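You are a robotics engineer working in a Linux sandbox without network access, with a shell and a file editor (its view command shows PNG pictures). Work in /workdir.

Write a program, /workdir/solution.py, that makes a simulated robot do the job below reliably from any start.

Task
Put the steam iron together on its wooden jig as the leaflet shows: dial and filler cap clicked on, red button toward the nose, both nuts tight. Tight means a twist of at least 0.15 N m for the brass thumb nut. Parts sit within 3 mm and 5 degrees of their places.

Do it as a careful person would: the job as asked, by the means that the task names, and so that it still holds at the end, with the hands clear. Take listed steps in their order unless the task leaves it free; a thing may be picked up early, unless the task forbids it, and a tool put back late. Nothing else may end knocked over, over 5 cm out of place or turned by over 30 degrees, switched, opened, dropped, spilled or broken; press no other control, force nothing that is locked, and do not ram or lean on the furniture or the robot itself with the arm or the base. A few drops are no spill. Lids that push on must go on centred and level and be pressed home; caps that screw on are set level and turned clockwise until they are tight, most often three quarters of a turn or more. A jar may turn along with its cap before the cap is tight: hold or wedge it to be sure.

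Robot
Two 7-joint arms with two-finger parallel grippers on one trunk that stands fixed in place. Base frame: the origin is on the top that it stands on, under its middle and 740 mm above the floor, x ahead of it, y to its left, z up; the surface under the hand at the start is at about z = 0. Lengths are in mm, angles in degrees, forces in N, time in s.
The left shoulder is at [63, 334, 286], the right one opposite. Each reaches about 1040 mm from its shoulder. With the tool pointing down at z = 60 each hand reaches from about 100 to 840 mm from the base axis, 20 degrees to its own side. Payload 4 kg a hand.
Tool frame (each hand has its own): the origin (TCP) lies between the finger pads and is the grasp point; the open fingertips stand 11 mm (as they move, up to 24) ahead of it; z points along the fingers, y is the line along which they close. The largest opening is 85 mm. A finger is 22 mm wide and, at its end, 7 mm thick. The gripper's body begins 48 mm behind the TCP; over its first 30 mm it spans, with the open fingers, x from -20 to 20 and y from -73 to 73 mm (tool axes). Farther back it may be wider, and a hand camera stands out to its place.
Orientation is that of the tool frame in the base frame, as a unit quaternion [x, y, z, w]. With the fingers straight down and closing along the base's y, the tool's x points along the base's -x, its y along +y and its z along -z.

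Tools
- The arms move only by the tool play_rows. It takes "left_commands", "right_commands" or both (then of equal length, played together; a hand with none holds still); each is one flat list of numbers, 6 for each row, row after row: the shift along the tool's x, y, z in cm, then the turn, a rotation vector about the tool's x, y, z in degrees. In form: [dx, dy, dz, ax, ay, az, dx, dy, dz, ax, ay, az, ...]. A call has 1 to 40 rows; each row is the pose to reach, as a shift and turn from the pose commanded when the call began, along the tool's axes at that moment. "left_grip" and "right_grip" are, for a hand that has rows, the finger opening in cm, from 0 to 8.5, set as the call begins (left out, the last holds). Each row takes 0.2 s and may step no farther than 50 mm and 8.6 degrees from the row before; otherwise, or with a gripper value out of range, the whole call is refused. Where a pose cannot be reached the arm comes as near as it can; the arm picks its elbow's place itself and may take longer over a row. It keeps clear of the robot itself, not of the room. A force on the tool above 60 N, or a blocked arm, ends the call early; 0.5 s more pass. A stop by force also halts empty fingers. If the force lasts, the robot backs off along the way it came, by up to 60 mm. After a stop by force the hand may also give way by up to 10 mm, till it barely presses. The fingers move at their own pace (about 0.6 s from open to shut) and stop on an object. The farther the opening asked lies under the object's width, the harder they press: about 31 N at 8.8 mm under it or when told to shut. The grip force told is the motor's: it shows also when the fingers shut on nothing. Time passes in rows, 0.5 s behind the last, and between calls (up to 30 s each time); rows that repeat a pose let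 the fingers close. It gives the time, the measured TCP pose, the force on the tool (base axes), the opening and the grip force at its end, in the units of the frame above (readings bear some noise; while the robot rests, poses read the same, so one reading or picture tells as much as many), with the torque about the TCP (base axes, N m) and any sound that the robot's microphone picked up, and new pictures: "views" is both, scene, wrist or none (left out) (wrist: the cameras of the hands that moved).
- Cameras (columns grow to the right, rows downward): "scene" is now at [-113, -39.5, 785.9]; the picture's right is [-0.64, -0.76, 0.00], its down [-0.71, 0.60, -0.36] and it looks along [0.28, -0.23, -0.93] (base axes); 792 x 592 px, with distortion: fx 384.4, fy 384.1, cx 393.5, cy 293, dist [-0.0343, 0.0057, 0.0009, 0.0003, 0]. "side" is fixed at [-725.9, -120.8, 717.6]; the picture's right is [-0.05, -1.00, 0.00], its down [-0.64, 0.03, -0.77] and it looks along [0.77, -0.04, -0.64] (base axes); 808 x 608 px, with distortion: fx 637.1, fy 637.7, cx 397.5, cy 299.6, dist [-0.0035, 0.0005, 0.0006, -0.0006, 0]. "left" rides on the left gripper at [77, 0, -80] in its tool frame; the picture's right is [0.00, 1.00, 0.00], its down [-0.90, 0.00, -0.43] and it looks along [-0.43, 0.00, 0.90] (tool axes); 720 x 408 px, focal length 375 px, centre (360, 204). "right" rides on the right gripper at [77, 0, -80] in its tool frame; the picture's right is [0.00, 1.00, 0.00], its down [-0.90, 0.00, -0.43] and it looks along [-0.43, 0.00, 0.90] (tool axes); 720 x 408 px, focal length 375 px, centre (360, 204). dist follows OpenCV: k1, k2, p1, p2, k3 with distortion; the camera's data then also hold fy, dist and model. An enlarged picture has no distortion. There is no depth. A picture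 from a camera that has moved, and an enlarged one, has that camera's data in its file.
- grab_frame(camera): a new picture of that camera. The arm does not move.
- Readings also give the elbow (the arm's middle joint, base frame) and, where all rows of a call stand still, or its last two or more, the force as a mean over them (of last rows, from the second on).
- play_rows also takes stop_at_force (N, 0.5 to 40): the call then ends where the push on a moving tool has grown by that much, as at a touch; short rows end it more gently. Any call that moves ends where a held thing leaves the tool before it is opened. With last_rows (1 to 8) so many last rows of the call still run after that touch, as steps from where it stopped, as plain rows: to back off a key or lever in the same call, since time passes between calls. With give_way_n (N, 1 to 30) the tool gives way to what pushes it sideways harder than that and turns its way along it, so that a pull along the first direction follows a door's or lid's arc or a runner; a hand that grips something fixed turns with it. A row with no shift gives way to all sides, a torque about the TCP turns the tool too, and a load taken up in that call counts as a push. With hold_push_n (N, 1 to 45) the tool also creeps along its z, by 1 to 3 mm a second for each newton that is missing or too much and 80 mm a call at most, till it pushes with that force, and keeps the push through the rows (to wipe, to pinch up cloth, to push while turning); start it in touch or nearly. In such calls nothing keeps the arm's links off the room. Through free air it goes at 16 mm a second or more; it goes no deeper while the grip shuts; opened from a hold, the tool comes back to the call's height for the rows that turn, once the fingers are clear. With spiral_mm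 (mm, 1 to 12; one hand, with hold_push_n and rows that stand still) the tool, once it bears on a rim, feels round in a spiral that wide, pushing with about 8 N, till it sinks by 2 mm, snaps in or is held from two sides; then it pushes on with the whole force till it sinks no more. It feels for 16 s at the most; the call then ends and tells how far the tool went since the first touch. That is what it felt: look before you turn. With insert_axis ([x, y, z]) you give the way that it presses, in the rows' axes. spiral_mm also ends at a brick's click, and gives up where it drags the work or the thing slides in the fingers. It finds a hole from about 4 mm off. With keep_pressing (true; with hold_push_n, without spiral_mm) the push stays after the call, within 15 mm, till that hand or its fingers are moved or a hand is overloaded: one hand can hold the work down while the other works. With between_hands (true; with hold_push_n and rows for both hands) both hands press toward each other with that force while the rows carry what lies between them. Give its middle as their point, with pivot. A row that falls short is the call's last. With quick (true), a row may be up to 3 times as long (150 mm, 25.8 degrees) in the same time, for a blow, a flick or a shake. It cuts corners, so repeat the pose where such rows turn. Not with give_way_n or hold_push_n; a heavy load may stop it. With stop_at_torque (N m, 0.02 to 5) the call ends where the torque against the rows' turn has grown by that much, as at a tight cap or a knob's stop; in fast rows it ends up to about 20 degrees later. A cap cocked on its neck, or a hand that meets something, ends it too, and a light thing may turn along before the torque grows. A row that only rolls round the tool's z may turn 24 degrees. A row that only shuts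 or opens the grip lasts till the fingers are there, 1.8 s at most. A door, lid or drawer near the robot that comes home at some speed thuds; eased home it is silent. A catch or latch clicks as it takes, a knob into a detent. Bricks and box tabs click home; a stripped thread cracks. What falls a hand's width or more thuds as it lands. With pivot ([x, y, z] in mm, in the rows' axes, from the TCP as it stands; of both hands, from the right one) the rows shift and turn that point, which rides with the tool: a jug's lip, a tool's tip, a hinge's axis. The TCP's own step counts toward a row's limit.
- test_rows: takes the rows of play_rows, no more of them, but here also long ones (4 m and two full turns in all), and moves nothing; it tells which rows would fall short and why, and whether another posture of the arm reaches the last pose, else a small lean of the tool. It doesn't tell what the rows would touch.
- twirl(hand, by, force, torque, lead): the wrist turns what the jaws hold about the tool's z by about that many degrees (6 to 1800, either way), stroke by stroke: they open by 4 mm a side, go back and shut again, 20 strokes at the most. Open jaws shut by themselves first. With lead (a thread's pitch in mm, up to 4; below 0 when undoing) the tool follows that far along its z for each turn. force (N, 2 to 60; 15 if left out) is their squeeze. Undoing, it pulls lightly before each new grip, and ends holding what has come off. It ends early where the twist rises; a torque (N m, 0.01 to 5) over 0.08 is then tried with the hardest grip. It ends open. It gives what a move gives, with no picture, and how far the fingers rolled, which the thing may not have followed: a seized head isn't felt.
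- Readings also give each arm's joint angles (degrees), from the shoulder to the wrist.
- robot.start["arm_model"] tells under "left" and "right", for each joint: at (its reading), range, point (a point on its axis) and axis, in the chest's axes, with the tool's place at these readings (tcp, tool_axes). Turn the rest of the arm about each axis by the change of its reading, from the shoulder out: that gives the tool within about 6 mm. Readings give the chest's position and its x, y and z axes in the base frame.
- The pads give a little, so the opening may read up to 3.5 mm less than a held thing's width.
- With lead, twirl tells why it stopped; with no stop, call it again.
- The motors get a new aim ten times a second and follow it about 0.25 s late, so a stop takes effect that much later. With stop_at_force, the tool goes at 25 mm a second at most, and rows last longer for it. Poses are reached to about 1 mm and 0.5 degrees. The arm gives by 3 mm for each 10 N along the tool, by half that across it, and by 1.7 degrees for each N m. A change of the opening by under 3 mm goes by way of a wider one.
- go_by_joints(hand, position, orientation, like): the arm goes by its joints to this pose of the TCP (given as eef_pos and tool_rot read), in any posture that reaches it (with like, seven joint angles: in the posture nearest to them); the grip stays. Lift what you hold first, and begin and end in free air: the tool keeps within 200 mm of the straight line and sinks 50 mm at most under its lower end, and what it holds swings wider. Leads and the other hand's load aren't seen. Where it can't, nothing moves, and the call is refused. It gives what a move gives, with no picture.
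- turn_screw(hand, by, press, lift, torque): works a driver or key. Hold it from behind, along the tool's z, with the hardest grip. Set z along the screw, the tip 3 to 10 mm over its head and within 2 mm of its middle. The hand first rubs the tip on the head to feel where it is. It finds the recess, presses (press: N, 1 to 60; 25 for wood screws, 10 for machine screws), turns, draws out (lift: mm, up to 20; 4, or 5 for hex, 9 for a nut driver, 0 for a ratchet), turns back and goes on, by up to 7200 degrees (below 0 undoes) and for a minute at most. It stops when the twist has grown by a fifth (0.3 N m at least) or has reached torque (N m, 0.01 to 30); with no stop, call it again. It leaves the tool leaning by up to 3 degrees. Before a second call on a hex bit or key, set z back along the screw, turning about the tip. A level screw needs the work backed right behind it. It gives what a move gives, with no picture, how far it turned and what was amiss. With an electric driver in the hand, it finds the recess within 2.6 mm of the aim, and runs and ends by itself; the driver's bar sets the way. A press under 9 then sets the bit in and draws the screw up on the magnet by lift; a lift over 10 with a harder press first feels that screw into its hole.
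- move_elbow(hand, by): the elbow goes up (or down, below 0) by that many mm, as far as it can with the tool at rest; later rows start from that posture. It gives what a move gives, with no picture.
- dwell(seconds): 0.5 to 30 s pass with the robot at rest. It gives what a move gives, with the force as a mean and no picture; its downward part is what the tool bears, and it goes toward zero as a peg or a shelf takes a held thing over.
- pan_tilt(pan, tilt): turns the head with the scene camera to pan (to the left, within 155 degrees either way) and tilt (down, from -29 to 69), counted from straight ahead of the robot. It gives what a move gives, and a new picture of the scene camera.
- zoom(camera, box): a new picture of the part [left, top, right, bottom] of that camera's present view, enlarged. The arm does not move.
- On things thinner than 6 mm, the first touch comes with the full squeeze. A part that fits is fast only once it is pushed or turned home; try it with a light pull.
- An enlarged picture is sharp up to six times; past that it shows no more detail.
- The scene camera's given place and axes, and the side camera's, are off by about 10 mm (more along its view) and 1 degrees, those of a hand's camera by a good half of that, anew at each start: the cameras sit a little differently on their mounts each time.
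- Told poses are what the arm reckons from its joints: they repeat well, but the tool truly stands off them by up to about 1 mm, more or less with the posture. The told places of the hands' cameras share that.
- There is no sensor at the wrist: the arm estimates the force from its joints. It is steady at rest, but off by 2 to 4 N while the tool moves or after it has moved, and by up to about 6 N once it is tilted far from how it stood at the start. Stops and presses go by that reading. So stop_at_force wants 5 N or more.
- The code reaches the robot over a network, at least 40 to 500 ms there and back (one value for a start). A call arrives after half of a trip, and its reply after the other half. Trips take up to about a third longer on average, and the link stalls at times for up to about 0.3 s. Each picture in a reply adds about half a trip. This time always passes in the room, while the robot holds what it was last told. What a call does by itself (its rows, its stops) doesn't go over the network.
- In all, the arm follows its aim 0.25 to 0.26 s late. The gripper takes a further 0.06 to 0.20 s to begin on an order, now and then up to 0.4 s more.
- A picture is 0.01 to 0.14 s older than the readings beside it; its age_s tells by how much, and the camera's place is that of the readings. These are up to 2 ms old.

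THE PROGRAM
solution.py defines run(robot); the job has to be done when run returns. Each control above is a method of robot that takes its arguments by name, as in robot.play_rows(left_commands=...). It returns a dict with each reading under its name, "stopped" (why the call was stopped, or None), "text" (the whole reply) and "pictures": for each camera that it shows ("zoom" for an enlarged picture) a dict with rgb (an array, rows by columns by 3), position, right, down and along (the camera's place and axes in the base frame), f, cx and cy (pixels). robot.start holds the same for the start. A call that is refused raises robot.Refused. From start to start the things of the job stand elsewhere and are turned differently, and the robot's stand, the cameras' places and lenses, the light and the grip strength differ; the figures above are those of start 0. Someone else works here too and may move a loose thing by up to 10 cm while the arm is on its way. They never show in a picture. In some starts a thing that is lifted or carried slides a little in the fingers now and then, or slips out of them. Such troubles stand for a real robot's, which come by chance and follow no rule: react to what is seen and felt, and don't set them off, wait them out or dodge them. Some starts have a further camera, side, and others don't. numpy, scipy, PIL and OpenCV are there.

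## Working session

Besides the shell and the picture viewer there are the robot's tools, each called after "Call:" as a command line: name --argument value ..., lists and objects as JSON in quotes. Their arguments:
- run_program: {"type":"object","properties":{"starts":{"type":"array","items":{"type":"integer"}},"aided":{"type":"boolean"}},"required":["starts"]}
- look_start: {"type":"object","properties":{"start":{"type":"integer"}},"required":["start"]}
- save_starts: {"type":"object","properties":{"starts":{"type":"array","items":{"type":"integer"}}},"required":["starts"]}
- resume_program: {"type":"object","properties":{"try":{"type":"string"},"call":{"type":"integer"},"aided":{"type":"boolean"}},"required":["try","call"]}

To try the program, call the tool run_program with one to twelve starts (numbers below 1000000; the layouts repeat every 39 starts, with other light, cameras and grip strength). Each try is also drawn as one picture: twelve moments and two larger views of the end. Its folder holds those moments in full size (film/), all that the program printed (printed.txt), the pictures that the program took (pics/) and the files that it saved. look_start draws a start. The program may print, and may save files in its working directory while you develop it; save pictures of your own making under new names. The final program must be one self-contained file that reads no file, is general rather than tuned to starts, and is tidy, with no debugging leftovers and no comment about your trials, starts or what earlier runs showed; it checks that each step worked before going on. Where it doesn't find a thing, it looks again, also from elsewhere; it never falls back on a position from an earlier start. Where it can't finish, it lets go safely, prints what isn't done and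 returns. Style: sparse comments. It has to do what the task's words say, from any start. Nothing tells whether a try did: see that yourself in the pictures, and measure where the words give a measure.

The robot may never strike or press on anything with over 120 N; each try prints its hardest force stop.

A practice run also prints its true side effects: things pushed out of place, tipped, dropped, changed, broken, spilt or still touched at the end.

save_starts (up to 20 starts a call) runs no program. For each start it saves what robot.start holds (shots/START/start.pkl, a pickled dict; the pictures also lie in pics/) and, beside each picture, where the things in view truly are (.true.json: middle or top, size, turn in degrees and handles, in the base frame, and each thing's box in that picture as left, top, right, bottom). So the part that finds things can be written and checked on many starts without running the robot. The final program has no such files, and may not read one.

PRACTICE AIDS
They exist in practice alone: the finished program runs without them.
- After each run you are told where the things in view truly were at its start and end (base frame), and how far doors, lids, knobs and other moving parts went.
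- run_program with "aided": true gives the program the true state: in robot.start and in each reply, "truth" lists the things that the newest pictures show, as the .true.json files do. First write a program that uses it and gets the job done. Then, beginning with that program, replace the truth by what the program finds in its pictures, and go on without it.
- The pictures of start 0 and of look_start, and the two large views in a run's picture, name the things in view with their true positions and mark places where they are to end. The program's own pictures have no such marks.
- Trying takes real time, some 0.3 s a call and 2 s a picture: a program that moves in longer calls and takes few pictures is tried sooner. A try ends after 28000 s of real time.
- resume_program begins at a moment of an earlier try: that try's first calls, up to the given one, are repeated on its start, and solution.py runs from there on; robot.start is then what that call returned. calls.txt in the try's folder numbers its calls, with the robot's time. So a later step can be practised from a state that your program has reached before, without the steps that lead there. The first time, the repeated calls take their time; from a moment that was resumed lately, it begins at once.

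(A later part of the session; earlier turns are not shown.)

```bash
cd /workdir && cat src/i_job.py
```

```text
# ---------------------------------------------------------------- the job

# Heights over the seat: where a part is lined up, and the stages of its way down. Stages marked True pass a tight
# spot: the tips of the studs, the step under their threads, or the top of a post.
DESCENTS = {"plate": (14, [(0, False)]), "shield": (26, [(10, False)]),
            "tank": (118, [(112.5, False), (106, True), (95.5, False), (90, True), (68, False), (38, False), (7, False),
                           (0, False)]),
            "handle": (90, [(84.5, False), (78, True), (67.5, False), (62, True), (38, False), (7, False), (0, False)]),
            "dial": (18, [(1, False)]), "cap": (16, [(2, False)]), "nut": (38, [(21, False), (7, False)])}
PITCH, TWISTS, OVERHEAD, SWING = 0.8, (0.25, 0.18), 75, 1.0


class Job:
    def __init__(self, robot):
        self.rig = Rig(robot)
        self.bench = Bench(self.rig)
        self.hand, self.held, self.done = None, None, []

    # ---- the part in the hand; held.T is its pose from the hand's camera

    def in_tool(self):
        return self.rig.eye[self.hand] @ self.held.T

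    def load(self):
        return load_balls(self.held.kind, self.in_tool())

    def gripping(self):
        return self.held is not None and self.rig.opening(self.hand) > 7

    def check_hold(self, lying=False):
        """Measures where the part is in the fingers. Returns the sights, with the part masked."""
        rig, held, shape = self.rig, self.held, SHAPES[self.held.kind]
        sights = [rig.look(self.hand)]
        if not self.gripping():
            raise Trouble(f"the {held.kind} has left the fingers")
        if held.kind in ROUND:
            around = HULLS[held.kind].points * 1.3
            sights.append(rig.magnify(sights[0], apply(sights[0].T @ held.T, np.r_[around, around - 35 * EZ])))
        camera, seen = MOUNT @ rig.lens[self.hand], held.T
        resting = lambda x: seen @ nudge(x), [3, 3, 0.15, 0.05, 0.05, 0.01 if held.kind in ROUND else 3]
        sliding = lambda x: inv(camera) @ nudge(x) @ camera @ seen, [3, 0.1, 3, 0.05, 3, 0.05]
        loose = sliding if held.kind in ROUND else (sliding[0], [3, 0.7, 3, 0.7, 3, 1])
        usual = (*(loose if held.kind == "shield" else sliding), np.zeros(6))
        starts = [(*resting, (x, y, 0, 0, 0, 0)) for x in (0, -5, 5) for y in (0, -3, 3) if lying] + [usual]
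        starts += [(*loose, (x, 0, z, 0, tilt, 0))
                   for tilt in (0, -7, 7, -15, 15, -23, 23, -32, 32) for x in (0, -7, 7) for z in (0, 6)]

        def attempt(place, spread, start, reaches, handicap):
            x, share, count, _ = fit([(sight, shape, place) for sight in sights], start, spread, reaches)
            return share * (count > 20) - handicap, place(x)

        # A wide search can be drawn off by edges in the background, so it has to beat a narrow one.
        best = (0.0, seen) if lying else attempt(*usual, (1, 0.7), -0.01)
        for k, start in enumerate(starts):
            if lying and k == 9 and best[0] > 0.6:
                break
            best = max(best, attempt(*start, (4, 2.5, 1.5, 1, 0.7), 0.002 * k), key=lambda result: result[0])
            if best[0] > 0.85 * held.trust:
                break
        log("  held", held.kind, round(best[0], 2), (inv(seen) @ best[1])[:3, 3], turn_of(inv(seen) @ best[1]), "tries", k); truth(held.kind, sights[0].T @ best[1]); snap("held", sights[-1], [(shape, best[1])], 2)  #dbg
        if best[0] < 0.42:
            raise Trouble(f"the {held.kind} does not sit in the fingers as it should")
        held.T, held.trust = best[1], best[0] if lying else held.trust
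        for sight in sights:
            sight.mask_shape(shape, held.T @ np.diag([1.02, 1.04, 1.02, 1]))
        return sights

    # ---- on the table

    def approach(self, planner):
        """Brings an open hand close over the part, which may have been moved meanwhile. Returns the plan that holds."""
        rig, bench, kind, looks, misses = self.rig, self.bench, planner.kind, 0, 0
        for _ in range(14):
            bench.search(kind)
            planner.inertia = 0.01 * (1 + min(looks, 4)) ** 1.5
            plan = planner.best()
            hand, thing = plan.hand, plan.thing
            self.hand = hand
            log("plan", kind, plan.purpose, hand, round(plan.cost, 1), plan.posture.round(), plan.shift)  #dbg
            if abs(rig.opening(hand) - plan.opening) > 3:
                rig.grip(hand, plan.opening)
            if not looks or not rig.arms[hand].alike(rig.joints(hand), plan.posture):
                bench.travel(hand, plan.posture)
                thing.trust, looks = 0.2, looks + 1
                rig.rest()
                bench.note(rig.look(hand))
                continue
            bench.make_way(hand, [rig.joints(hand), plan.posture])
            goal = thing.T @ plan.grip
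            rig.go(hand, shifted(goal, planner.sizes.retreat * way_out(goal)))
            rig.go(hand, shifted(goal, (115 if kind == "plate" else 50) * way_out(goal)), stop_at_force=12)
            sight = rig.look(hand)
            sight.covers = [(SHAPES[t.kind], inv(sight.T) @ t.T) for t in bench.stack()]
            T, share = fit_freely([sight], kind, thing.T, (3, 2, 1.5, 1), 1)[:2] if thing.askew else sight.close_up(kind, thing.T)
            log("  close look", (inv(thing.T) @ T)[:2, 3], round(share, 2)); truth(kind, T); snap("close", sight, [(SHAPES[kind], inv(sight.T) @ T)], 2)  #dbg
            there = share > (0.5 if thing.askew else 0.75 if kind in ROUND else 0.65)
            if there and not (kind == "cap" and sight.shows_other_end(T)):
                thing.T = T
                bench.tones.setdefault(kind, sight.tones_of(kind, T))
                planner.inertia = 0.01
                return plan
            rig.go(hand, shifted(goal, planner.sizes.retreat * way_out(goal)))
            if there:
                thing.T = T @ OVERTURN
                continue
            bench.loose.remove(thing)
            misses += 1
            if thing.askew or misses % 2 == 0 and kind in bench.tones:
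                bench.locate(kind, thing.T[:2, 3])
            else:
                bench.note(rig.look(hand))
        raise Trouble(f"the {kind} could not be approached")

    def grasp(self, plan):
        rig, hand, thing = self.rig, plan.hand, plan.thing
        goal = thing.T @ plan.grip
        rig.go(hand, shifted(goal, (108 if thing.kind == "plate" else 32) * way_out(goal)), 1.2, stop_at_force=12)
        thing.trust = 0.2
        if rig.advance(hand, goal, 4) > 3:
            raise Trouble(f"the fingers met something on their way to the {thing.kind}")
        rig.grip(hand, 0)
        rig.rest()
        width, rough = rig.opening(hand), plan.purpose in ("tow", "rescue")
        if not (8 < width < plan.opening - 2 if rough else abs(width - GRIPS[thing.kind].width) < 4):
            raise Trouble(f"the fingers did not shut on the {thing.kind} as they should")

    def lift(self, plan):
        rig, hand, thing = self.rig, plan.hand, plan.thing
        start = rig.tool(hand)
        self.held = Thing(thing.kind, inv(start @ rig.eye[hand]) @ thing.T, 0.9)
        try:
            self.check_hold(lying=True)
        except Trouble:
            self.held = None
            raise
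        self.bench.loose.remove(thing)
        rig.move(hand, raised(start, 35), 8)
        rig.go(hand, shifted(start, GRIPS[thing.kind].retreat * way_out(start)), pace=15)
        self.check_hold()

    def rescue(self, plan):
        """Lifts a part that lies askew straight up, gently, since it may hang on the studs."""
        rig, hand, thing = self.rig, plan.hand, plan.thing
        self.held = Thing(thing.kind, inv(plan.grip @ rig.eye[hand]), 0.9)
        self.bench.loose.remove(thing)
        foot = apply(thing.T, HULLS[thing.kind].points)[:, 2].min()
        rig.wriggle(hand, raised(rig.tool(hand), np.clip(JIG_TOP + STUD_TOP + 15 - foot, 50, 160)), 1)
        with suppress(Trouble):
            self.check_hold()

    def tow(self, plan):
        rig, hand, thing = self.rig, plan.hand, plan.thing
        before = rig.tool(hand)
        rig.advance(hand, shifted(before, plan.shift + 1.5 * EZ), 5, 15)
        thing.T = shifted(thing.T, (rig.tool(hand) - before)[:3, 3] * [1, 1, 0])
        self.leave(plan.opening, GRIPS[thing.kind].retreat * way_out(before))
        self.bench.note(rig.look(hand))

    def lay_down(self, planner):
        rig, hand, kind = self.rig, self.hand, self.held.kind
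        place, posture = planner.resting_place(hand, self.in_tool())
        log("lay down", place[:2, 3], round(yaw_of(place)))  #dbg
        self.bench.travel(hand, posture, self.load())
        rig.rest()
        with suppress(Trouble):
            self.check_hold()
        if not self.gripping():
            raise Trouble(f"the {kind} has left the fingers")
        goal = place @ inv(self.in_tool())
        rig.advance(hand, raised(goal, 30), 5, 12)
        rig.advance(hand, raised(goal, -1.5), 2)
        self.bench.loose.append(Thing(kind, place if lean_of(place) > 60 else levelled(place), 0.3))
        self.leave(GRIPS[kind].opening, -45 * goal[:3, 2])
        rig.go(hand, shifted(goal, GRIPS[kind].retreat * way_out(goal)), pace=15)

    def leave(self, opening, shift):
        self.rig.grip(self.hand, opening)
        self.held = None
        self.rig.go(self.hand, shifted(self.rig.tool(self.hand), shift), pace=15)

    # ---- on the jig

    def look_past(self):
        """Moves the part to either side for views of what it is to go onto."""
        rig, hand, kind = self.rig, self.hand, self.held.kind
        here = rig.tool(hand)
        across = self.bench.jig[:3, 1] * (32 + 1.4 * SHAPES[kind].points[:, 1].max())
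        tools = np.array([shifted(here, across), shifted(here, -across)])
        Q, ok = rig.arms[hand].reach(np.tile(rig.joints(hand), (2, 1)), tools)
        free = ok & (self.bench.space(hand, now=True).room(Q, rig.opening(hand), self.load(), True) > 8)
        sights = []
        for tool in tools[free] if free.any() else [here]:
            rig.go(hand, tool, pace=15)
            sights += self.check_hold()
        self.bench.inspect(sights)
        rig.go(hand, here, pace=15)

    def tool_for(self, name, turn, height):
        """The tool's pose that has the part level, `height` over its seat."""
        return raised(self.bench.seat(name) @ turn, height) @ inv(self.in_tool())

    def line_up(self, name, turn, height):
        rig, hand = self.rig, self.hand
        for attempt in range(4):
            goal = self.tool_for(name, turn, height)
            distance, angle = apart(goal, rig.tool(hand))
            log("  line up", round(distance, 2), round(angle, 2))  #dbg
            if attempt and distance < 0.9 and angle < 0.6:
                break
            if distance > 30:
                rig.go(hand, raised(goal, (rig.tool(hand) - goal)[2, 3]), pace=12)
            rig.go(hand, goal, 0.9, pace=5, stop_at_force=12)
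            sights = self.check_hold()
            if self.held.kind in ROUND:
                self.bench.inspect(sights)

    def lower(self, name, turn, height, radius):
        """Takes the part one stage down. If it hangs or tips instead, returns the height at which it does."""
        rig, hand, before = self.rig, self.hand, self.held.T
        if radius:
            rig.wriggle(hand, self.tool_for(name, turn, height), radius)
        else:
            goal = self.tool_for(name, turn, height or -3)
            rig.advance(hand, goal, 1 + apart(goal, rig.tool(hand))[0] / 12)
        part = inv(self.bench.seat(name)) @ self.check_hold()[0].T @ self.held.T
        log("  stage", height, radius, part[:3, 3], turn_of(part), rig.read(hand, "force"))  #dbg
        top = part[2, 3] + np.radians(lean_of(part)) * (12 if self.held.kind in ROUND else 62)
        tipped = self.held.kind not in ROUND and apart(before, self.held.T)[1] > 1
        return top if top > height + (1.3 if tipped else 2.1 if radius else 3) else None

    def insert(self, name, turn):
        """Lowers the part stage by stage. Where it hangs, it is levelled and tried again in wider circles."""
        rig, hand = self.rig, self.hand
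        hover, stages = DESCENTS[self.held.kind]
        self.line_up(name, turn, hover)
        stages, radius, misses = list(stages), 1.3, 0
        while stages and misses < 5 and radius < 2.5:
            height, tight = stages[0]
            hung = self.lower(name, turn, height, radius * tight)
            if hung is None:
                stages, radius = stages[1:], 1.3
                continue
            stages = stages if tight else [(max(height, hung - 4), True)] + stages
            radius, misses = radius + 0.5 * tight, misses + 1
            rig.move(hand, self.tool_for(name, turn, hung + 3), 1)
            self.check_hold()
        if stages:
            rig.wriggle(hand, self.tool_for(name, turn, hover + 6), 1)
            self.check_hold()
        return not stages

    def install(self, planner):
        rig, bench, hand, name, kind = self.rig, self.bench, self.hand, planner.name, planner.kind
        cost, _, Q = planner.over_seat(hand, planner.turns @ inv(self.in_tool()))
        k = (cost + np.abs(Q - rig.joints(hand)).max(axis=1) / 100).argmin()
        if np.isinf(cost[k]):
            raise Trouble(f"the {kind} cannot be put on as it is held")
        bench.travel(hand, Q[k], self.load())
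        over = rig.tool(hand)
        for _ in range(2):
            if kind not in ROUND:
                rig.go(hand, raised(rig.tool(hand), (over - rig.tool(hand))[2, 3]), pace=12)
                self.look_past()
            keep(self, "insert")  #dbg
            if self.insert(name, planner.turns[k]):
                break
        else:
            raise Trouble(f"the {kind} does not go onto its seat")
        if kind in CLICKING:
            rig.move(hand, raised(rig.tool(hand), -13), 0.6, stop_at_force=13)
        bench.mounted[name] = inv(bench.jig) @ raised(bench.seat(name), 6 * (kind == "nut"))
        self.leave(GRIPS[kind].width + 14, (over - rig.tool(hand))[2, 3] * EZ)
        self.verify(name)

    def verify(self, name):
        """A part counts as loose again if it is not seen to sit where it belongs, from here or from other sides."""
        bench, kind, expected = self.bench, kind_of(name), self.bench.mounted[name]
        place = (bench.jig @ expected)[:3, 3]
        for sight in chain([self.rig.look(self.hand)], islice(bench.tour(self.hand, place, (270, 330), (0, 25)), 2)):
            bench.mounted[name] = expected
            share = bench.inspect([sight], name)
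            T = bench.jig @ bench.mounted[name]
            off = inv(bench.seat(name)) @ T; log("verify", name, round(share, 2), off[:3, 3], round(lean_of(off), 2), round(yaw_of(off), 2)); truth(kind, T)  #dbg
            if share > 0.6 and bench.sits(name, T):
                return bench.set_down(name, T)
        del bench.mounted[name]
        bench.lose(kind, place[:2])
        raise Trouble(f"the {name} does not sit right")

    def mount(self, name):
        bench, planner = self.bench, Planner(self.bench, name)
        for _ in range(7):
            bench.search(planner.kind)
            for thing in bench.loose:
                if thing.kind == planner.kind and bench.sits(name, thing.T):
                    bench.loose.remove(thing)
                    return bench.set_down(name, thing.T)
            plan = self.approach(planner)
            self.grasp(plan)
            {"tow": self.tow, "rescue": self.rescue}.get(plan.purpose, self.lift)(plan)
            if plan.purpose == "seat":
                return self.install(planner)
            if self.held is not None:
                self.lay_down(planner)
        raise Trouble(f"the {name} could not be brought within reach")

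    def stand_over(self, name, height, opening, pitches=(0,), yaws=range(-180, 180, 15)):
        """Brings a hand over a mounted part. Returns its pose with the fingertips `height` over the part's foot."""
        rig, bench, options = self.rig, self.bench, []
        foot = (bench.jig @ bench.mounted[name])[:3, 3]
        turns = np.array(list(product(yaws, pitches)))
        tools = np.array([downward(foot + height * EZ, *turn) for turn in turns]) @ pose((0, 0, -fingertip(opening)))
        for hand in bench.hands():
            cost, _, Q = bench.space(hand).postures(raised(tools, 7), (OVERHEAD - 7) * EZ, opening + 14)
            cost += np.abs(Q - rig.joints(hand)).max(axis=1) / 60 + np.abs(Q[:, 6]) / 200 + np.abs(turns[:, 1]) / 4
            options.append((cost.min() + bench.reluctance(hand), hand, cost.argmin(), Q))
        for cost, hand, k, Q in sorted(options, key=lambda option: option[0]):
            if np.isfinite(cost) and bench.leads_to(hand, Q[k]):
                self.hand = hand
                bench.travel(hand, Q[k])
                rig.rest()
                bench.inspect([rig.look(hand)])
                return shifted(tools[k], (bench.jig @ bench.mounted[name])[:3, 3] - foot)
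        raise Trouble(f"no hand gets at the {name}")

    def straddle(self, name, height, *ways):
        """Lowers open fingers around a mounted part. Returns the tool's pose."""
        width = GRIPS[kind_of(name)].width
        tool = self.stand_over(name, height, width, *ways)
        self.rig.grip(self.hand, width + 14)
        self.rig.go(self.hand, raised(tool, 26), 1.0, pace=12)
        if self.rig.advance(self.hand, tool, 3) > 3:
            raise Trouble(f"the fingers met something on their way to the {name}")
        return tool

    def click(self, name):
        """Each part snaps as it takes and pops as it comes off; what has not snapped is pressed with shut fingers."""
        rig = self.rig
        names = CLICKING[:CLICKING.index(name) + 1]
        for pressed in names[::-1]:
            if rig.sounds.count("snap") - rig.sounds.count("pop") < len(names):
                top = self.stand_over(pressed, 16, 0, (0, 10, -10, 20, -20))
                rig.grip(self.hand, 0)
                rig.go(self.hand, raised(top, 10), 1.0, stop_at_force=12)
                rig.move(self.hand, raised(top, -15), 1, stop_at_force=24)
                rig.go(self.hand, raised(top, OVERHEAD), pace=15)
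        if rig.sounds.count("snap") - rig.sounds.count("pop") < len(names):
            raise Trouble(f"the {name} has not clicked on")

    def tighten(self, name):
        rig, bench, sizes = self.rig, self.bench, GRIPS["nut"]
        start = self.straddle(name, 3.5)
        hand, travel = self.hand, (inv(bench.seat(name)) @ bench.jig @ bench.mounted[name])[2, 3]
        rolled, stops = 0.0, 0
        while stops < 2 and rolled < 4500:
            # Fingers that slip on a seated nut creep up it, so the last strokes come in short runs.
            by, force = (180, 60) if stops or rolled > 2000 else (720, 15)
            twist = float(np.interp(rolled, (2600, 3400), TWISTS))
            reply = rig.call("twirl", hand=hand, by=by, force=force, torque=twist, lead=PITCH)
            rolled += max(reply["fingers rolled"], 30)
            stops += bool(re.search("twist|too hard", reply["stopped"] or ""))
            log("  twirl", rolled, reply["stopped"], (rig.tool(hand) - start)[:3, 3]); truth("nut", start, True)  #dbg
            if rig.opening(hand) < sizes.width + 5:
                rig.grip(hand, sizes.width + 12)
            sunk = min(PITCH * rolled / 360, max(travel - 1.5, 0))
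            rig.move(hand, raised(rig.tool(hand), (start - rig.tool(hand))[2, 3] - sunk))
        self.leave(sizes.width + 14, OVERHEAD * EZ)
        bench.mounted[name] = raised(bench.mounted[name], -min(PITCH * rolled / 360, travel))
        self.verify(name)
        # A nut that stops early may only be cocked, so it then has to be seen right down.
        if stops < 2 or (inv(bench.seat(name)) @ bench.jig @ bench.mounted[name])[2, 3] > (4.5 if rolled > 1700 else 2.7):
            raise Trouble(f"the {name} is not tight")

    def square(self):
        """Tightening swings the iron round between the jig's pegs. If the cap is then out of line, it is turned back."""
        rig, bench = self.rig, self.bench
        for _ in range(3):
            for sight in islice(bench.tour(self.hand, bench.seat("cap")[:3, 3], (250, 310), (0, 25)), 3):
                bench.inspect([sight])
            swing = np.degrees(bench.mounted["cap"][1, 3] / (SEATS["cap"] - SEATS["handle"])[0, 3])
            log("square", round(swing, 2), *[f"{n[:2]}{(inv(SEATS[n]) @ T)[:2, 3]}{yaw_of(T):.1f}" for n, T in bench.mounted.items()], bench.jig[:2, 3]); [truth(k, bench.jig @ T) for k, T in (("cap", SEATS["cap"]), ("nut", SEATS["nut 1"]), ("nut", SEATS["nut 2"]))]  #dbg
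            if abs(swing) < SWING:
                return
            yaw = yaw_of(bench.jig @ bench.mounted["handle"])
            self.straddle("handle", 46, (0, 10, -10), (yaw, yaw + 180))
            rig.grip(self.hand, 0)
            pivot = bench.seat("handle")
            back = pivot @ flat(0, 0, 0, -np.clip(swing, -1.5, 1.5)) @ inv(pivot)
            rig.move(self.hand, back @ rig.tool(self.hand))
            self.leave(GRIPS["handle"].width + 14, OVERHEAD * EZ)

    # ---- the whole

    def step(self, name):
        keep(self, "step " + name)  #dbg
        if name not in self.bench.mounted:
            self.mount(name)
        if name in CLICKING:
            self.click(name)
        if kind_of(name) == "nut":
            self.tighten(name)
        self.done.append(name)

    def recover(self):
        """Lays down what is held and draws the hand back."""
        rig, hand = self.rig, self.hand
        if hand is None:
            return
        if self.gripping():
            with suppress(Trouble):
                rig.move(hand, raised(rig.tool(hand), max(175 - (rig.tool(hand) @ self.in_tool())[2, 3], 0)), 6)
                name = next(name for name in SEATS if name not in self.bench.mounted)
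                return self.lay_down(Planner(self.bench, name))
        if self.gripping():
            rig.advance(hand, raised(rig.tool(hand), -(rig.tool(hand) @ self.in_tool())[2, 3] - 5), 4)
        if self.held is not None:
            self.bench.lose(self.held.kind, (rig.tool(hand) @ self.in_tool())[:2, 3])
        self.held = None
        with suppress(Trouble):
            if rig.read(hand, "finger_force") > 5:
                rig.grip(hand, rig.opening(hand) + 16)
            tool = rig.tool(hand)
            rig.move(hand, shifted(tool, np.clip(230 - tool[2, 3], 0, 170) * way_out(tool)), 15)

    def persist(self, action, *arguments):
        self.bench.setbacks.clear()
        for _ in range(7):
            try:
                return action(*arguments)
            except Trouble as trouble:
                print(f"Setback: {trouble}.")
                self.bench.setbacks[self.hand] += 1
                self.recover()
        raise Trouble("too many setbacks")

    def run(self):
        with suppress(Trouble):
            self.persist(self.bench.survey)
            for name in SEATS:
                self.persist(self.step, name)
            keep(self, "square")  #dbg
            self.persist(self.square)
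        for hand in HANDS:
            with suppress(Trouble):
                self.bench.park(hand)
        left = [name for name in SEATS if name not in self.done]
        print("Not done: " + ", ".join(left) + "." if left else "The iron is put together.")


def run(robot):
    Job(robot).run()
```

```bash
cd /workdir && cat src/c_view.py src/c_zfind.py src/c_zlocate.py
```

```text
# ---------------------------------------------------------------- fitting shapes to pictures

class View:
    """A picture with its camera's pose; `covers` lists (shape, pose from the camera) that hide what lies behind."""

    def __init__(self, picture):
        self.f, self.centre = picture["f"], np.array([picture["cx"], picture["cy"]]) - 0.5
        self.T = np.eye(4)
        axes = np.stack([picture[k] for k in ("right", "down", "along")], axis=1)
        self.T[:3, :3] = Rotation.from_matrix(axes).as_matrix()
        self.T[:3, 3] = picture["position"]
        self.rgb = np.ascontiguousarray(picture["rgb"])
        if picture.get("dist") is not None:
            cx, cy = self.centre
            lens = np.array([[self.f, 0, cx], [0, picture.get("fy", self.f), cy], [0, 0, 1]])
            plain = np.array([[self.f, 0, cx], [0, self.f, cy], [0, 0, 1]])
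            self.rgb = cv2.undistort(self.rgb, lens, np.array(picture["dist"], float), None, plain)
        self.size = np.array(self.rgb.shape[1::-1])
        self.soft = cv2.GaussianBlur(self.rgb.astype(np.float32), (0, 0), 0.9)
        self.covers = []

    def pixels(self, points):
        return self.f * points[..., :2] / np.maximum(points[..., 2:], 1.0) + self.centre

    def project(self, points):
        return self.pixels(apply(inv(self.T), points))

    def on_plane(self, uv, z):
        uv = np.atleast_2d(uv)
        rays = np.c_[(uv - self.centre) / self.f, np.ones(len(uv))] @ self.T[:3, :3].T
        return self.T[:3, 3] + rays * (z - self.T[2, 3]) / np.minimum(rays[:, 2:], -1e-3)

    def colours(self, uv):
        uv = uv.astype(np.float32)
        return cv2.remap(self.soft, uv[..., 0], uv[..., 1], cv2.INTER_LINEAR, borderMode=cv2.BORDER_REPLICATE)

    def in_sight(self, points, own=None):
        uv = self.pixels(points)
        ok = (points[:, 2] > 20) & ((uv > 4) & (uv < self.size - 4)).all(axis=1)
        for shape, T in self.covers:
            if shape is not own:
                i, back = np.flatnonzero(ok), inv(T)
                ok[i[shape.hides(apply(back, points[i]), back[:3, 3])]] = False
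        return ok

    def edges(self, shape, T, reach):
        """For the shape at T (from the camera): sample numbers, their normals in the picture, edges found, weights."""
        i = shape.seen_from(inv(T)[:3, 3])
        i = i[self.in_sight(apply(T, shape.points[i]), shape)]
        if not len(i):
            return i, np.zeros((0, 2)), np.zeros((0, 2)), np.zeros(0)
        uv = self.pixels(apply(T, shape.points[i]))
        along = unit(self.pixels(apply(T, shape.points[i] + 0.1 * shape.tangents[i])) - uv)
        normal = np.c_[-along[:, 1], along[:, 0]]
        s = np.arange(-int(reach) - 2, int(reach) + 3)
        line = uv[:, None] + s[:, None] * normal[:, None]
        profile = sum(self.colours(line + k * along[:, None]) for k in (-1.5, 0, 1.5)) / 3
        slope = (profile[:, 2:] - profile[:, :-2]) / 2
        g = norm(slope, axis=2) * (slope.sum(axis=2) * shape.polarity[i, None] >= 0)
        before, peak, after = g[:, :-2], g[:, 1:-1], g[:, 2:]
        strength = np.where((peak >= before) & (peak > after) & (peak > 2), peak / (peak + 12), 0)
        j = (strength * np.exp(-0.7 * (s[2:-2] / reach) ** 2)).argmax(axis=1)
        a, b, c, weight = (m[np.arange(len(j)), j] for m in (before, peak, after, strength))
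        shift = s[2:-2][j] + np.clip(0.5 * (a - c) / np.minimum(a - 2 * b + c, -1e-6), -0.5, 0.5)
        return i, normal, uv + shift[:, None] * normal, weight


def fit(terms, x, spread, reaches):
    """Moves x so that each (view, shape, x -> pose from the camera) lies on its edges. Reaches are in mm.

    Returns x, the share of samples that met an edge, their number, and the standard errors of x."""
    x, spread = np.array(x, float), np.array(spread, float)
    first, steps = x.copy(), np.eye(len(x)) * 1e-3
    for reach in reaches:
        found = []
        for view, shape, place in terms:
            T = place(x)
            scale = view.f / max(np.median(apply(T, shape.points[::10])[:, 2]), 50)
            pixels = np.clip(reach * scale, 2, 45)
            found.append((*view.edges(shape, T, pixels), pixels))
        weight = np.concatenate([f[3] for f in found])
        limit = np.concatenate([np.full(len(f[0]), f[4]) for f in found])

        def misses(x):
            return np.concatenate([((view.pixels(apply(place(x), shape.points[i])) - uv) * normal).sum(axis=1)
                                   for (view, shape, place), (i, normal, uv, _, _) in zip(terms, found)])

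        r = misses(x)
        J = np.stack([(misses(x + d) - r) / 1e-3 for d in steps], axis=1)
        move = np.zeros(len(x))
        for width in (1.2, 0.9, 0.7, 0.6, 0.6):
            w = weight * np.maximum(0, 1 - ((r + J @ move) / (width * limit)) ** 2) ** 2
            H = J.T @ (J * w[:, None]) + np.diag(spread ** -2)
            move = -np.linalg.solve(H, J.T @ (w * r) + (x - first) / spread ** 2)
        x = x + move
    met = (np.abs(r + J @ move) < np.maximum(1.2, 0.5 * limit)) & (weight > 0.2)
    return x, met.sum() / max(len(met), 1), len(met), np.sqrt(np.diag(inv(H)))



# ---------------------------------------------------------------- finding things by their colours

# Ranges of lightness, warmth and greenness: logarithms of colour ratios, counted from the table's blue.
PAINTS = {
    "table": ((-1.3, 0.8), (-0.35, 0.21), (-0.08, 0.08)),
    "grey": ((-0.7, 1.5), (0.22, 0.62), (-0.06, 0.075)),
    "cream": ((0.2, 1.5), (0.3, 0.95), (-0.04, 0.125)),
    "ivory": ((0.1, 1.5), (0.35, 0.95), (0.0, 0.2)),
    "green": ((-0.3, 1.2), (0.2, 0.6), (0.095, 0.3)),
    "black": ((-4, -0.05), (0.2, 0.9), (-0.1, 0.16)),
    "yellow": ((-0.8, 1.5), (0.72, 4), (0.11, 1.2)),
    "red": ((-1.5, 1), (0.7, 4), (-1.5, -0.15)),
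    "wood": ((-0.25, 1.5), (0.45, 1.9), (-0.02, 0.25)),
    "mat": ((-1.5, -0.06), (0.5, 1.5), (-0.1, 0.15)),
}


def line(a, b, n):
    return np.linspace(a, b, n)


def on_leaflet(xs, heights):
    return np.array([(x, 152 * h - 96, 265 * h) for x in xs for h in heights])


# For each kind: points, the paint that shows there, a weight (below 0: must not show). The first group is sought.
PROBES = {
    "jig": [(boat(-112, 102, 43, 12), "mat", 2), (rect(-114, -95, 37, 12), "mat", 1),
            (outline([90, 105, 122], [44, 36, 28], 12), "wood", 1),
            (outline(np.linspace(-147, 128, 8), [66] * 8, 12), "wood", 2),
            (np.r_[outline(np.linspace(-174, 154, 7), [90] * 7, 6), rect(-176, 156, 30, 6)], "table", 2)],
    "plate": [(boat(-115, 106, 46, 6), "grey", 3), (line((-85, 0, 22), (35, 0, 22), 6), "grey", 2),
              (boat(-137, 144, 68, 3), "table", 4)],
    "shield": [(boat(-116, 104, 44, 18), "cream", 3), (line((-85, 0, 9), (30, 0, 9), 6), "table", 2),
               (boat(-141, 148, 72, 9), "table", 4)],
    "tank": [(boat(-103, 88, 19, 26), "green", 5), (boat(-134, 138, 50, 14), "table", 4)],
    "handle": [(line((31, 0, 66), (36, 0, 66), 2), "red", 2), (line((-72, 0, 60), (15, 0, 60), 7), "grey", 2.5),
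               (line((52, 0, 60), (70, 0, 60), 2), "grey", 1),
               (np.r_[rect(-25, 25, 34, 53), rect(-65, 65, 38, 53), rect(-104, 100, 1, 53)], "table", 3)],
    "dial": [(circle(0, 0, 6, 16, 6), "ivory", 3), (circle(0, 0, 17.5, 11, 10), "black", 3),
             (circle(0, 0, 33, 8, 10), "table", 3)],
    "cap": [(circle(0, 0, 6.5, 11, 8), "yellow", 5), (circle(0, 0, 25, 7, 10), "table", 4)],
    "leaflet": [(on_leaflet((-198, -105, 0, 105, 198), (0.04, 0.33, 0.62, 0.95)), "cream", 5),
                (np.r_[line((-200, -115, 0), (200, -115, 0), 8), rect(-232, 232, 12, 0) + [0, -85, 0]], "table", 4),
                (np.r_[on_leaflet((-230, 230), (0.55, 0.75, 0.95)), on_leaflet((-150, 0, 150), [1.08])], "cream", -2)],
}
PROBES["nut"] = PROBES["cap"]
FAR = 1e4


class Sight(View):
    """A view that knows its paints: +1 where a pixel has one, -1 where it has not, 0 where the robot is in the way."""

    def __init__(self, picture, blue=None):
        super().__init__(picture)
        self.depth = np.where(self.rgb.max(axis=2) > 0, FAR, 0).astype(np.float32)
        self.depth[[0, -1]] = self.depth[:, [0, -1]] = 0
        self.blue, self.maps = blue, {}
        self.camera, self.told = None, self.T

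    def mask_balls(self, balls):
        centres, radii = apply(inv(self.T), balls[:, :3]), balls[:, 3]
        for k in np.argsort(radii - centres[:, 2]):
            way, angle = unit(centres[k]), np.arcsin(min(radii[k] / norm(centres[k]), 1))
            if way[2] > 0.1 and angle < 1:
                side = unit(np.cross(EY, way))
                rays = circle(0, 0, np.sin(angle), np.cos(angle)) @ [side, np.cross(way, side), way]
                rim = cv2.convexHull(self.pixels(10 * rays).astype(np.int32))
                cv2.fillConvexPoly(self.depth, rim, max(centres[k, 2] - radii[k], 0))

    def mask_shape(self, shape, T):
        for k in range(len(shape.planes)):
            points = apply(T, shape.points[shape.owner == k])
            uv = self.pixels(points[points[:, 2] > 5]).clip(-1e4, 1e4)
            if len(uv):
                cv2.fillConvexPoly(self.depth, cv2.convexHull(uv.astype(np.int32)), 0)

    def in_sight(self, points, own=None):
        return super().in_sight(points, own) & (self.lookup(self.depth, self.pixels(points)) > points[:, 2])

    def lookup(self, image, uv):
        uv = np.clip(uv + 0.5, 0, self.size - 1).astype(int)
        return image[uv[..., 1], uv[..., 0]]

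    def balance(self):
        """Measures the table's blue; what was known of it stays where too little of the table shows."""
        colours = self.soft[::3, ::3][self.depth[::3, ::3] == FAR] + 4
        blueness = np.log(colours[:, 2] / colours[:, 0]) - 2 * (colours[:, 2] < colours[:, 1])
        bluest = np.percentile(blueness, 95) if self.blue is None else np.log(self.blue[2] / self.blue[0]) + 0.04
        if np.mean(blueness > bluest - 0.16) > 0.04:
            self.blue = np.median(colours[blueness > bluest - 0.16], axis=0)
        return self.blue

    def tones(self):
        if "tones" not in self.maps:
            r, g, b = np.log((self.soft + 4) / self.blue).transpose(2, 0, 1)
            self.maps["tones"] = np.stack([(r + g + b) / 3, r - b, g - (r + b) / 2], axis=2).astype(np.float32)
        return self.maps["tones"]

    def paint(self, name):
        if name not in self.maps:
            low, high = np.array(PAINTS[name], float).T
            self.maps[name] = (cv2.inRange(self.tones(), low, high) // 127).astype(np.int8) - 1
        return self.maps[name] * (self.depth == FAR)

    def tones_of(self, kind, T):
        uv = self.project(apply(T, flesh(kind)))
        return self.lookup(self.tones(), uv)[self.lookup(self.paint("table"), uv) < 0]

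    def likeness(self, samples):
        """For each pixel how much it looks like the samples, from 0 to 1; a third where the robot is in the way."""
        scale = np.array([0.5, 0.06, 0.03]) + 0.4 * samples.std(axis=0)
        distance = KDTree(samples / scale).query(self.tones() / scale, [3], distance_upper_bound=4)[0][..., 0]
        return np.where(self.depth == FAR, np.exp(-distance ** 2 / 2), 1 / 3)

    def table_points(self):
        mask = cv2.morphologyEx((self.paint("table") > 0).astype(np.uint8), cv2.MORPH_OPEN, np.ones((5, 5)))
        _, labels, stats, _ = cv2.connectedComponentsWithStats(mask)
        mask = (mask > 0) & (stats[labels, 4] > 2500)
        points, eye = self.on_plane(np.argwhere(mask[::3, ::3])[:, ::-1] * 3, 0), self.T[:3, 3]
        past_mast = norm(np.cross(unit(points - eye)[:, None], MAST[-6:-2, :3] - eye), axis=2).min(axis=1) > 36
        return points[past_mast, :2]

    def rate(self, kind, places, z):
        """For rows of x, y, yaw: a score, and the worst agreement of a group of probes where it is in view."""
        c, s = np.cos(np.radians(places[:, 2:])), np.sin(np.radians(places[:, 2:]))
        means, shown = [], []
        for points, paint, weight in PROBES[kind]:
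            x, y, height = points.T
            world = np.stack([places[:, :1] + c * x - s * y, places[:, 1:2] + s * x + c * y, z + height + 0 * c], 2)
            votes = np.sign(weight) * self.lookup(self.paint(paint), self.project(world))
            means.append(votes.mean(axis=1))
            shown.append(np.abs(votes).mean(axis=1))
        score = np.average(means, axis=0, weights=[abs(group[2]) for group in PROBES[kind]])
        return 0.6 * score + 0.4 * np.min(means, axis=0), (np.array(means) / np.maximum(shown, 0.3)).min(axis=0)

    def find(self, kind, area, z=0.0):
        """Likely places of the kind inside the polygon `area`, as (score, pose), the best first."""
        step, extent = (4, 12) if kind in ROUND else {"leaflet": (16, 200), "handle": (6, 80)}.get(kind, (8, 120))
        low, high = area.min(axis=0), area.max(axis=0)
        grid = np.mgrid[low[0]:high[0]:step, low[1]:high[1]:step].transpose(1, 2, 0)
        points, paint, _ = PROBES[kind][0]
        top = np.dstack([grid, np.full(grid.shape[:2], z + points[:, 2].mean())])
        painted = (self.lookup(self.paint(paint), self.project(top)) > 0).astype(np.float32)
        close = cv2.blur(painted, (extent // step | 1,) * 2) > (0.002 if kind == "handle" else 0.15)
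        inside = cv2.fillConvexPoly(np.zeros(close.shape, np.uint8), ((area - low) / step).astype(int)[:, ::-1], 1)
        cells = grid[close & (inside > 0)]
        yaws = [0] if kind in ROUND else range(-180, 180, 6)
        places = np.concatenate([np.c_[cells, np.full(len(cells), yaw)] for yaw in yaws])
        score = np.concatenate([self.rate(kind, chunk, z)[0] for chunk in np.array_split(places, len(yaws))])
        around = np.mgrid[-3:4, -3:4, -3:4].reshape(3, -1).T * [step / 3, step / 3, 0 if kind in ROUND else 2]
        found = []
        while len(score) and score.max() > 0.15 and len(found) < 6:
            best = places[score.argmax()]
            score[(norm(places[:, :2] - best[:2], axis=1) < extent + 8) & (abs(wrap(places[:, 2] - best[2])) < 90)] = -1
            fine, agreement = self.rate(kind, best + around, z)
            x, y, yaw = best + around[fine >= fine.max() - 0.02].mean(axis=0)
            found.append((fine.max() * (agreement[fine.argmax()] > 0.45), flat(x, y, z, yaw)))
        return sorted((f for f in found if f[0] > 0.3), key=lambda f: -f[0])

    def settle(self, kind, T, reaches=(8, 5, 3, 2)):
        """Moves a thing that lies level onto its edges. Returns its pose and the share of its edges that were met."""
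        back, spread = inv(self.T), [20, 20, 0.01 if kind in ROUND else 10]
        x, share, count, _ = fit([(self, SHAPES[kind], lambda x: back @ T @ flat(x[0], x[1], 0, x[2]))],
                                 np.zeros(3), spread, reaches)
        return T @ flat(x[0], x[1], 0, x[2]), share if count > 25 else 0.0

    def close_up(self, kind, T):
        """Settles a thing from several starts around where it was last seen."""
        best = (T, 0.0)
        for x, y in product((0, -5, 5), repeat=2):
            best = max(best, self.settle(kind, T @ flat(x, y), (5, 4, 3, 2, 1.2)), key=lambda result: result[1])
            if best[1] > 0.85:
                break
        return best

    def belies(self, kind, T):
        """Whether neither a thing's colours nor, as under glare, its edges are where it was."""
        score = self.rate(kind, np.array([[*T[:2, 3], yaw_of(T)]]), T[2, 3])[0][0]
        return score < -0.25 and self.settle(kind, T, (6, 4, 3, 2))[1] < 0.75

    def brightness(self, T, radii, z):
        points = np.concatenate([circle(0, 0, radius, z) for radius in radii])
        return self.colours(self.project(apply(T, points))[None])[0].sum(axis=1)

    def has_hole(self, T):
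        """Tells a nut from the cap."""
        return np.percentile(self.brightness(T, (0.7, 1.8, 3), 13), 10) < 0.85 * np.median(self.brightness(T, [7], 13))

    def shows_other_end(self, T):
        """Whether the cap, thought to lie at T, is the other way round: its underside has a dark bore."""
        facing = T[:3, 2] @ unit(self.T[:3, 3] - T[:3, 3])
        inner, rim = (np.median(self.brightness(T if facing > 0 else T @ OVERTURN, radii, 16)) for radii in ((4, 6), [10]))
        return abs(facing) > 0.35 and (inner < 0.72 * rim) == (facing > 0)


# ---------------------------------------------------------------- finding a part that lies any way up

LIES = {"handle": (0, 90, -90, 180), "dial": (0, 90, 180), "cap": (0, 90, 180), "nut": (0, 90)}


def tumbled(x):
    """Poses for rows of x, y, z, yaw, pitch, roll."""
    T = np.tile(np.eye(4), (len(x), 1, 1))
    T[:, :3, :3], T[:, :3, 3] = Rotation.from_euler("ZYX", x[:, 3:], degrees=True).as_matrix(), x[:, :3]
    return T


def fit_freely(sights, kind, T, reaches, spread):
    """Returns the pose, the share of its edges that were met, and their number."""
    middle = pose(flesh(kind).mean(axis=0))
    terms = [(s, SHAPES[kind], lambda x, back=inv(s.T) @ T @ middle: back @ nudge(x) @ inv(middle)) for s in sights]
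    x, share, count, _ = fit(terms, np.zeros(6), [spread] * 6, reaches)
    return T @ middle @ nudge(x) @ inv(middle), share, count


class Volume:
    """The room around a place, weighed by whether all sights show a part's colours there."""

    def __init__(self, kind, sights, samples, place):
        self.kind, self.step = kind, 3 if kind in ROUND else 5
        self.body = flesh(kind)
        self.middle = self.body.mean(axis=0)
        self.corner = np.r_[place[:2] - 220, -1.5 * self.step]
        self.cells = np.mgrid[0:440:self.step, 0:440:self.step, 0:200:self.step].transpose(1, 2, 3, 0) + self.corner
        votes = [0.1 + s.lookup(s.likeness(samples), s.project(self.cells)) for s in sights]
        self.weights = np.where(self.cells[..., 2] < 0, -1, np.prod(votes, axis=0) ** (2 / len(votes)))

    def rule_out(self, kind, T):
        likely = self.weights > 0.15
        self.weights[likely] *= np.where(HULLS[kind].holds(apply(inv(T), self.cells[likely]), 4 * (kind in ROUND)), -0.3, 1)

    def rate(self, x):
        T = tumbled(x)
        points = (self.body[:70] - self.middle) @ T[:, :3, :3].transpose(0, 2, 1) + T[:, None, :3, 3]
        i = np.clip((points - self.corner) / self.step + 0.5, 0, np.array(self.weights.shape) - 1).astype(int)
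        return self.weights[i[..., 0], i[..., 1], i[..., 2]].mean(axis=1) - x[:, 2] / 1500

    def guesses(self):
        """For each way of lying and each heading, the pose that fills the likely room best."""
        chance = np.maximum(self.weights.ravel(), 0) ** 4
        seeds = self.cells.reshape(-1, 3)[RANDOM.choice(len(chance), 3000, p=chance / chance.sum())]
        size = norm(self.body - self.middle, axis=1).mean()
        for roll, yaw in product(LIES.get(self.kind, (0,)), range(0, 360, 45)):
            centre, spread = np.array([yaw, 0, roll]), np.array([15, 10, 10])
            x = np.c_[seeds + RANDOM.normal(0, 0.4, seeds.shape) * [size, size, 20], np.tile(centre, (len(seeds), 1))]
            for share in (1, 0.7, 0.5, 0.35, 0.25, 0.15, 0.1):
                x = x + share * RANDOM.normal(0, np.r_[[size / 4] * 3, spread], x.shape)
                x = np.repeat(x[np.argsort(-self.rate(x) + norm((x[:, 3:] - centre) / spread, axis=1) / 80)[:60]], 15, axis=0)
            yield tumbled(x[:1])[0] @ pose(-self.middle)
```

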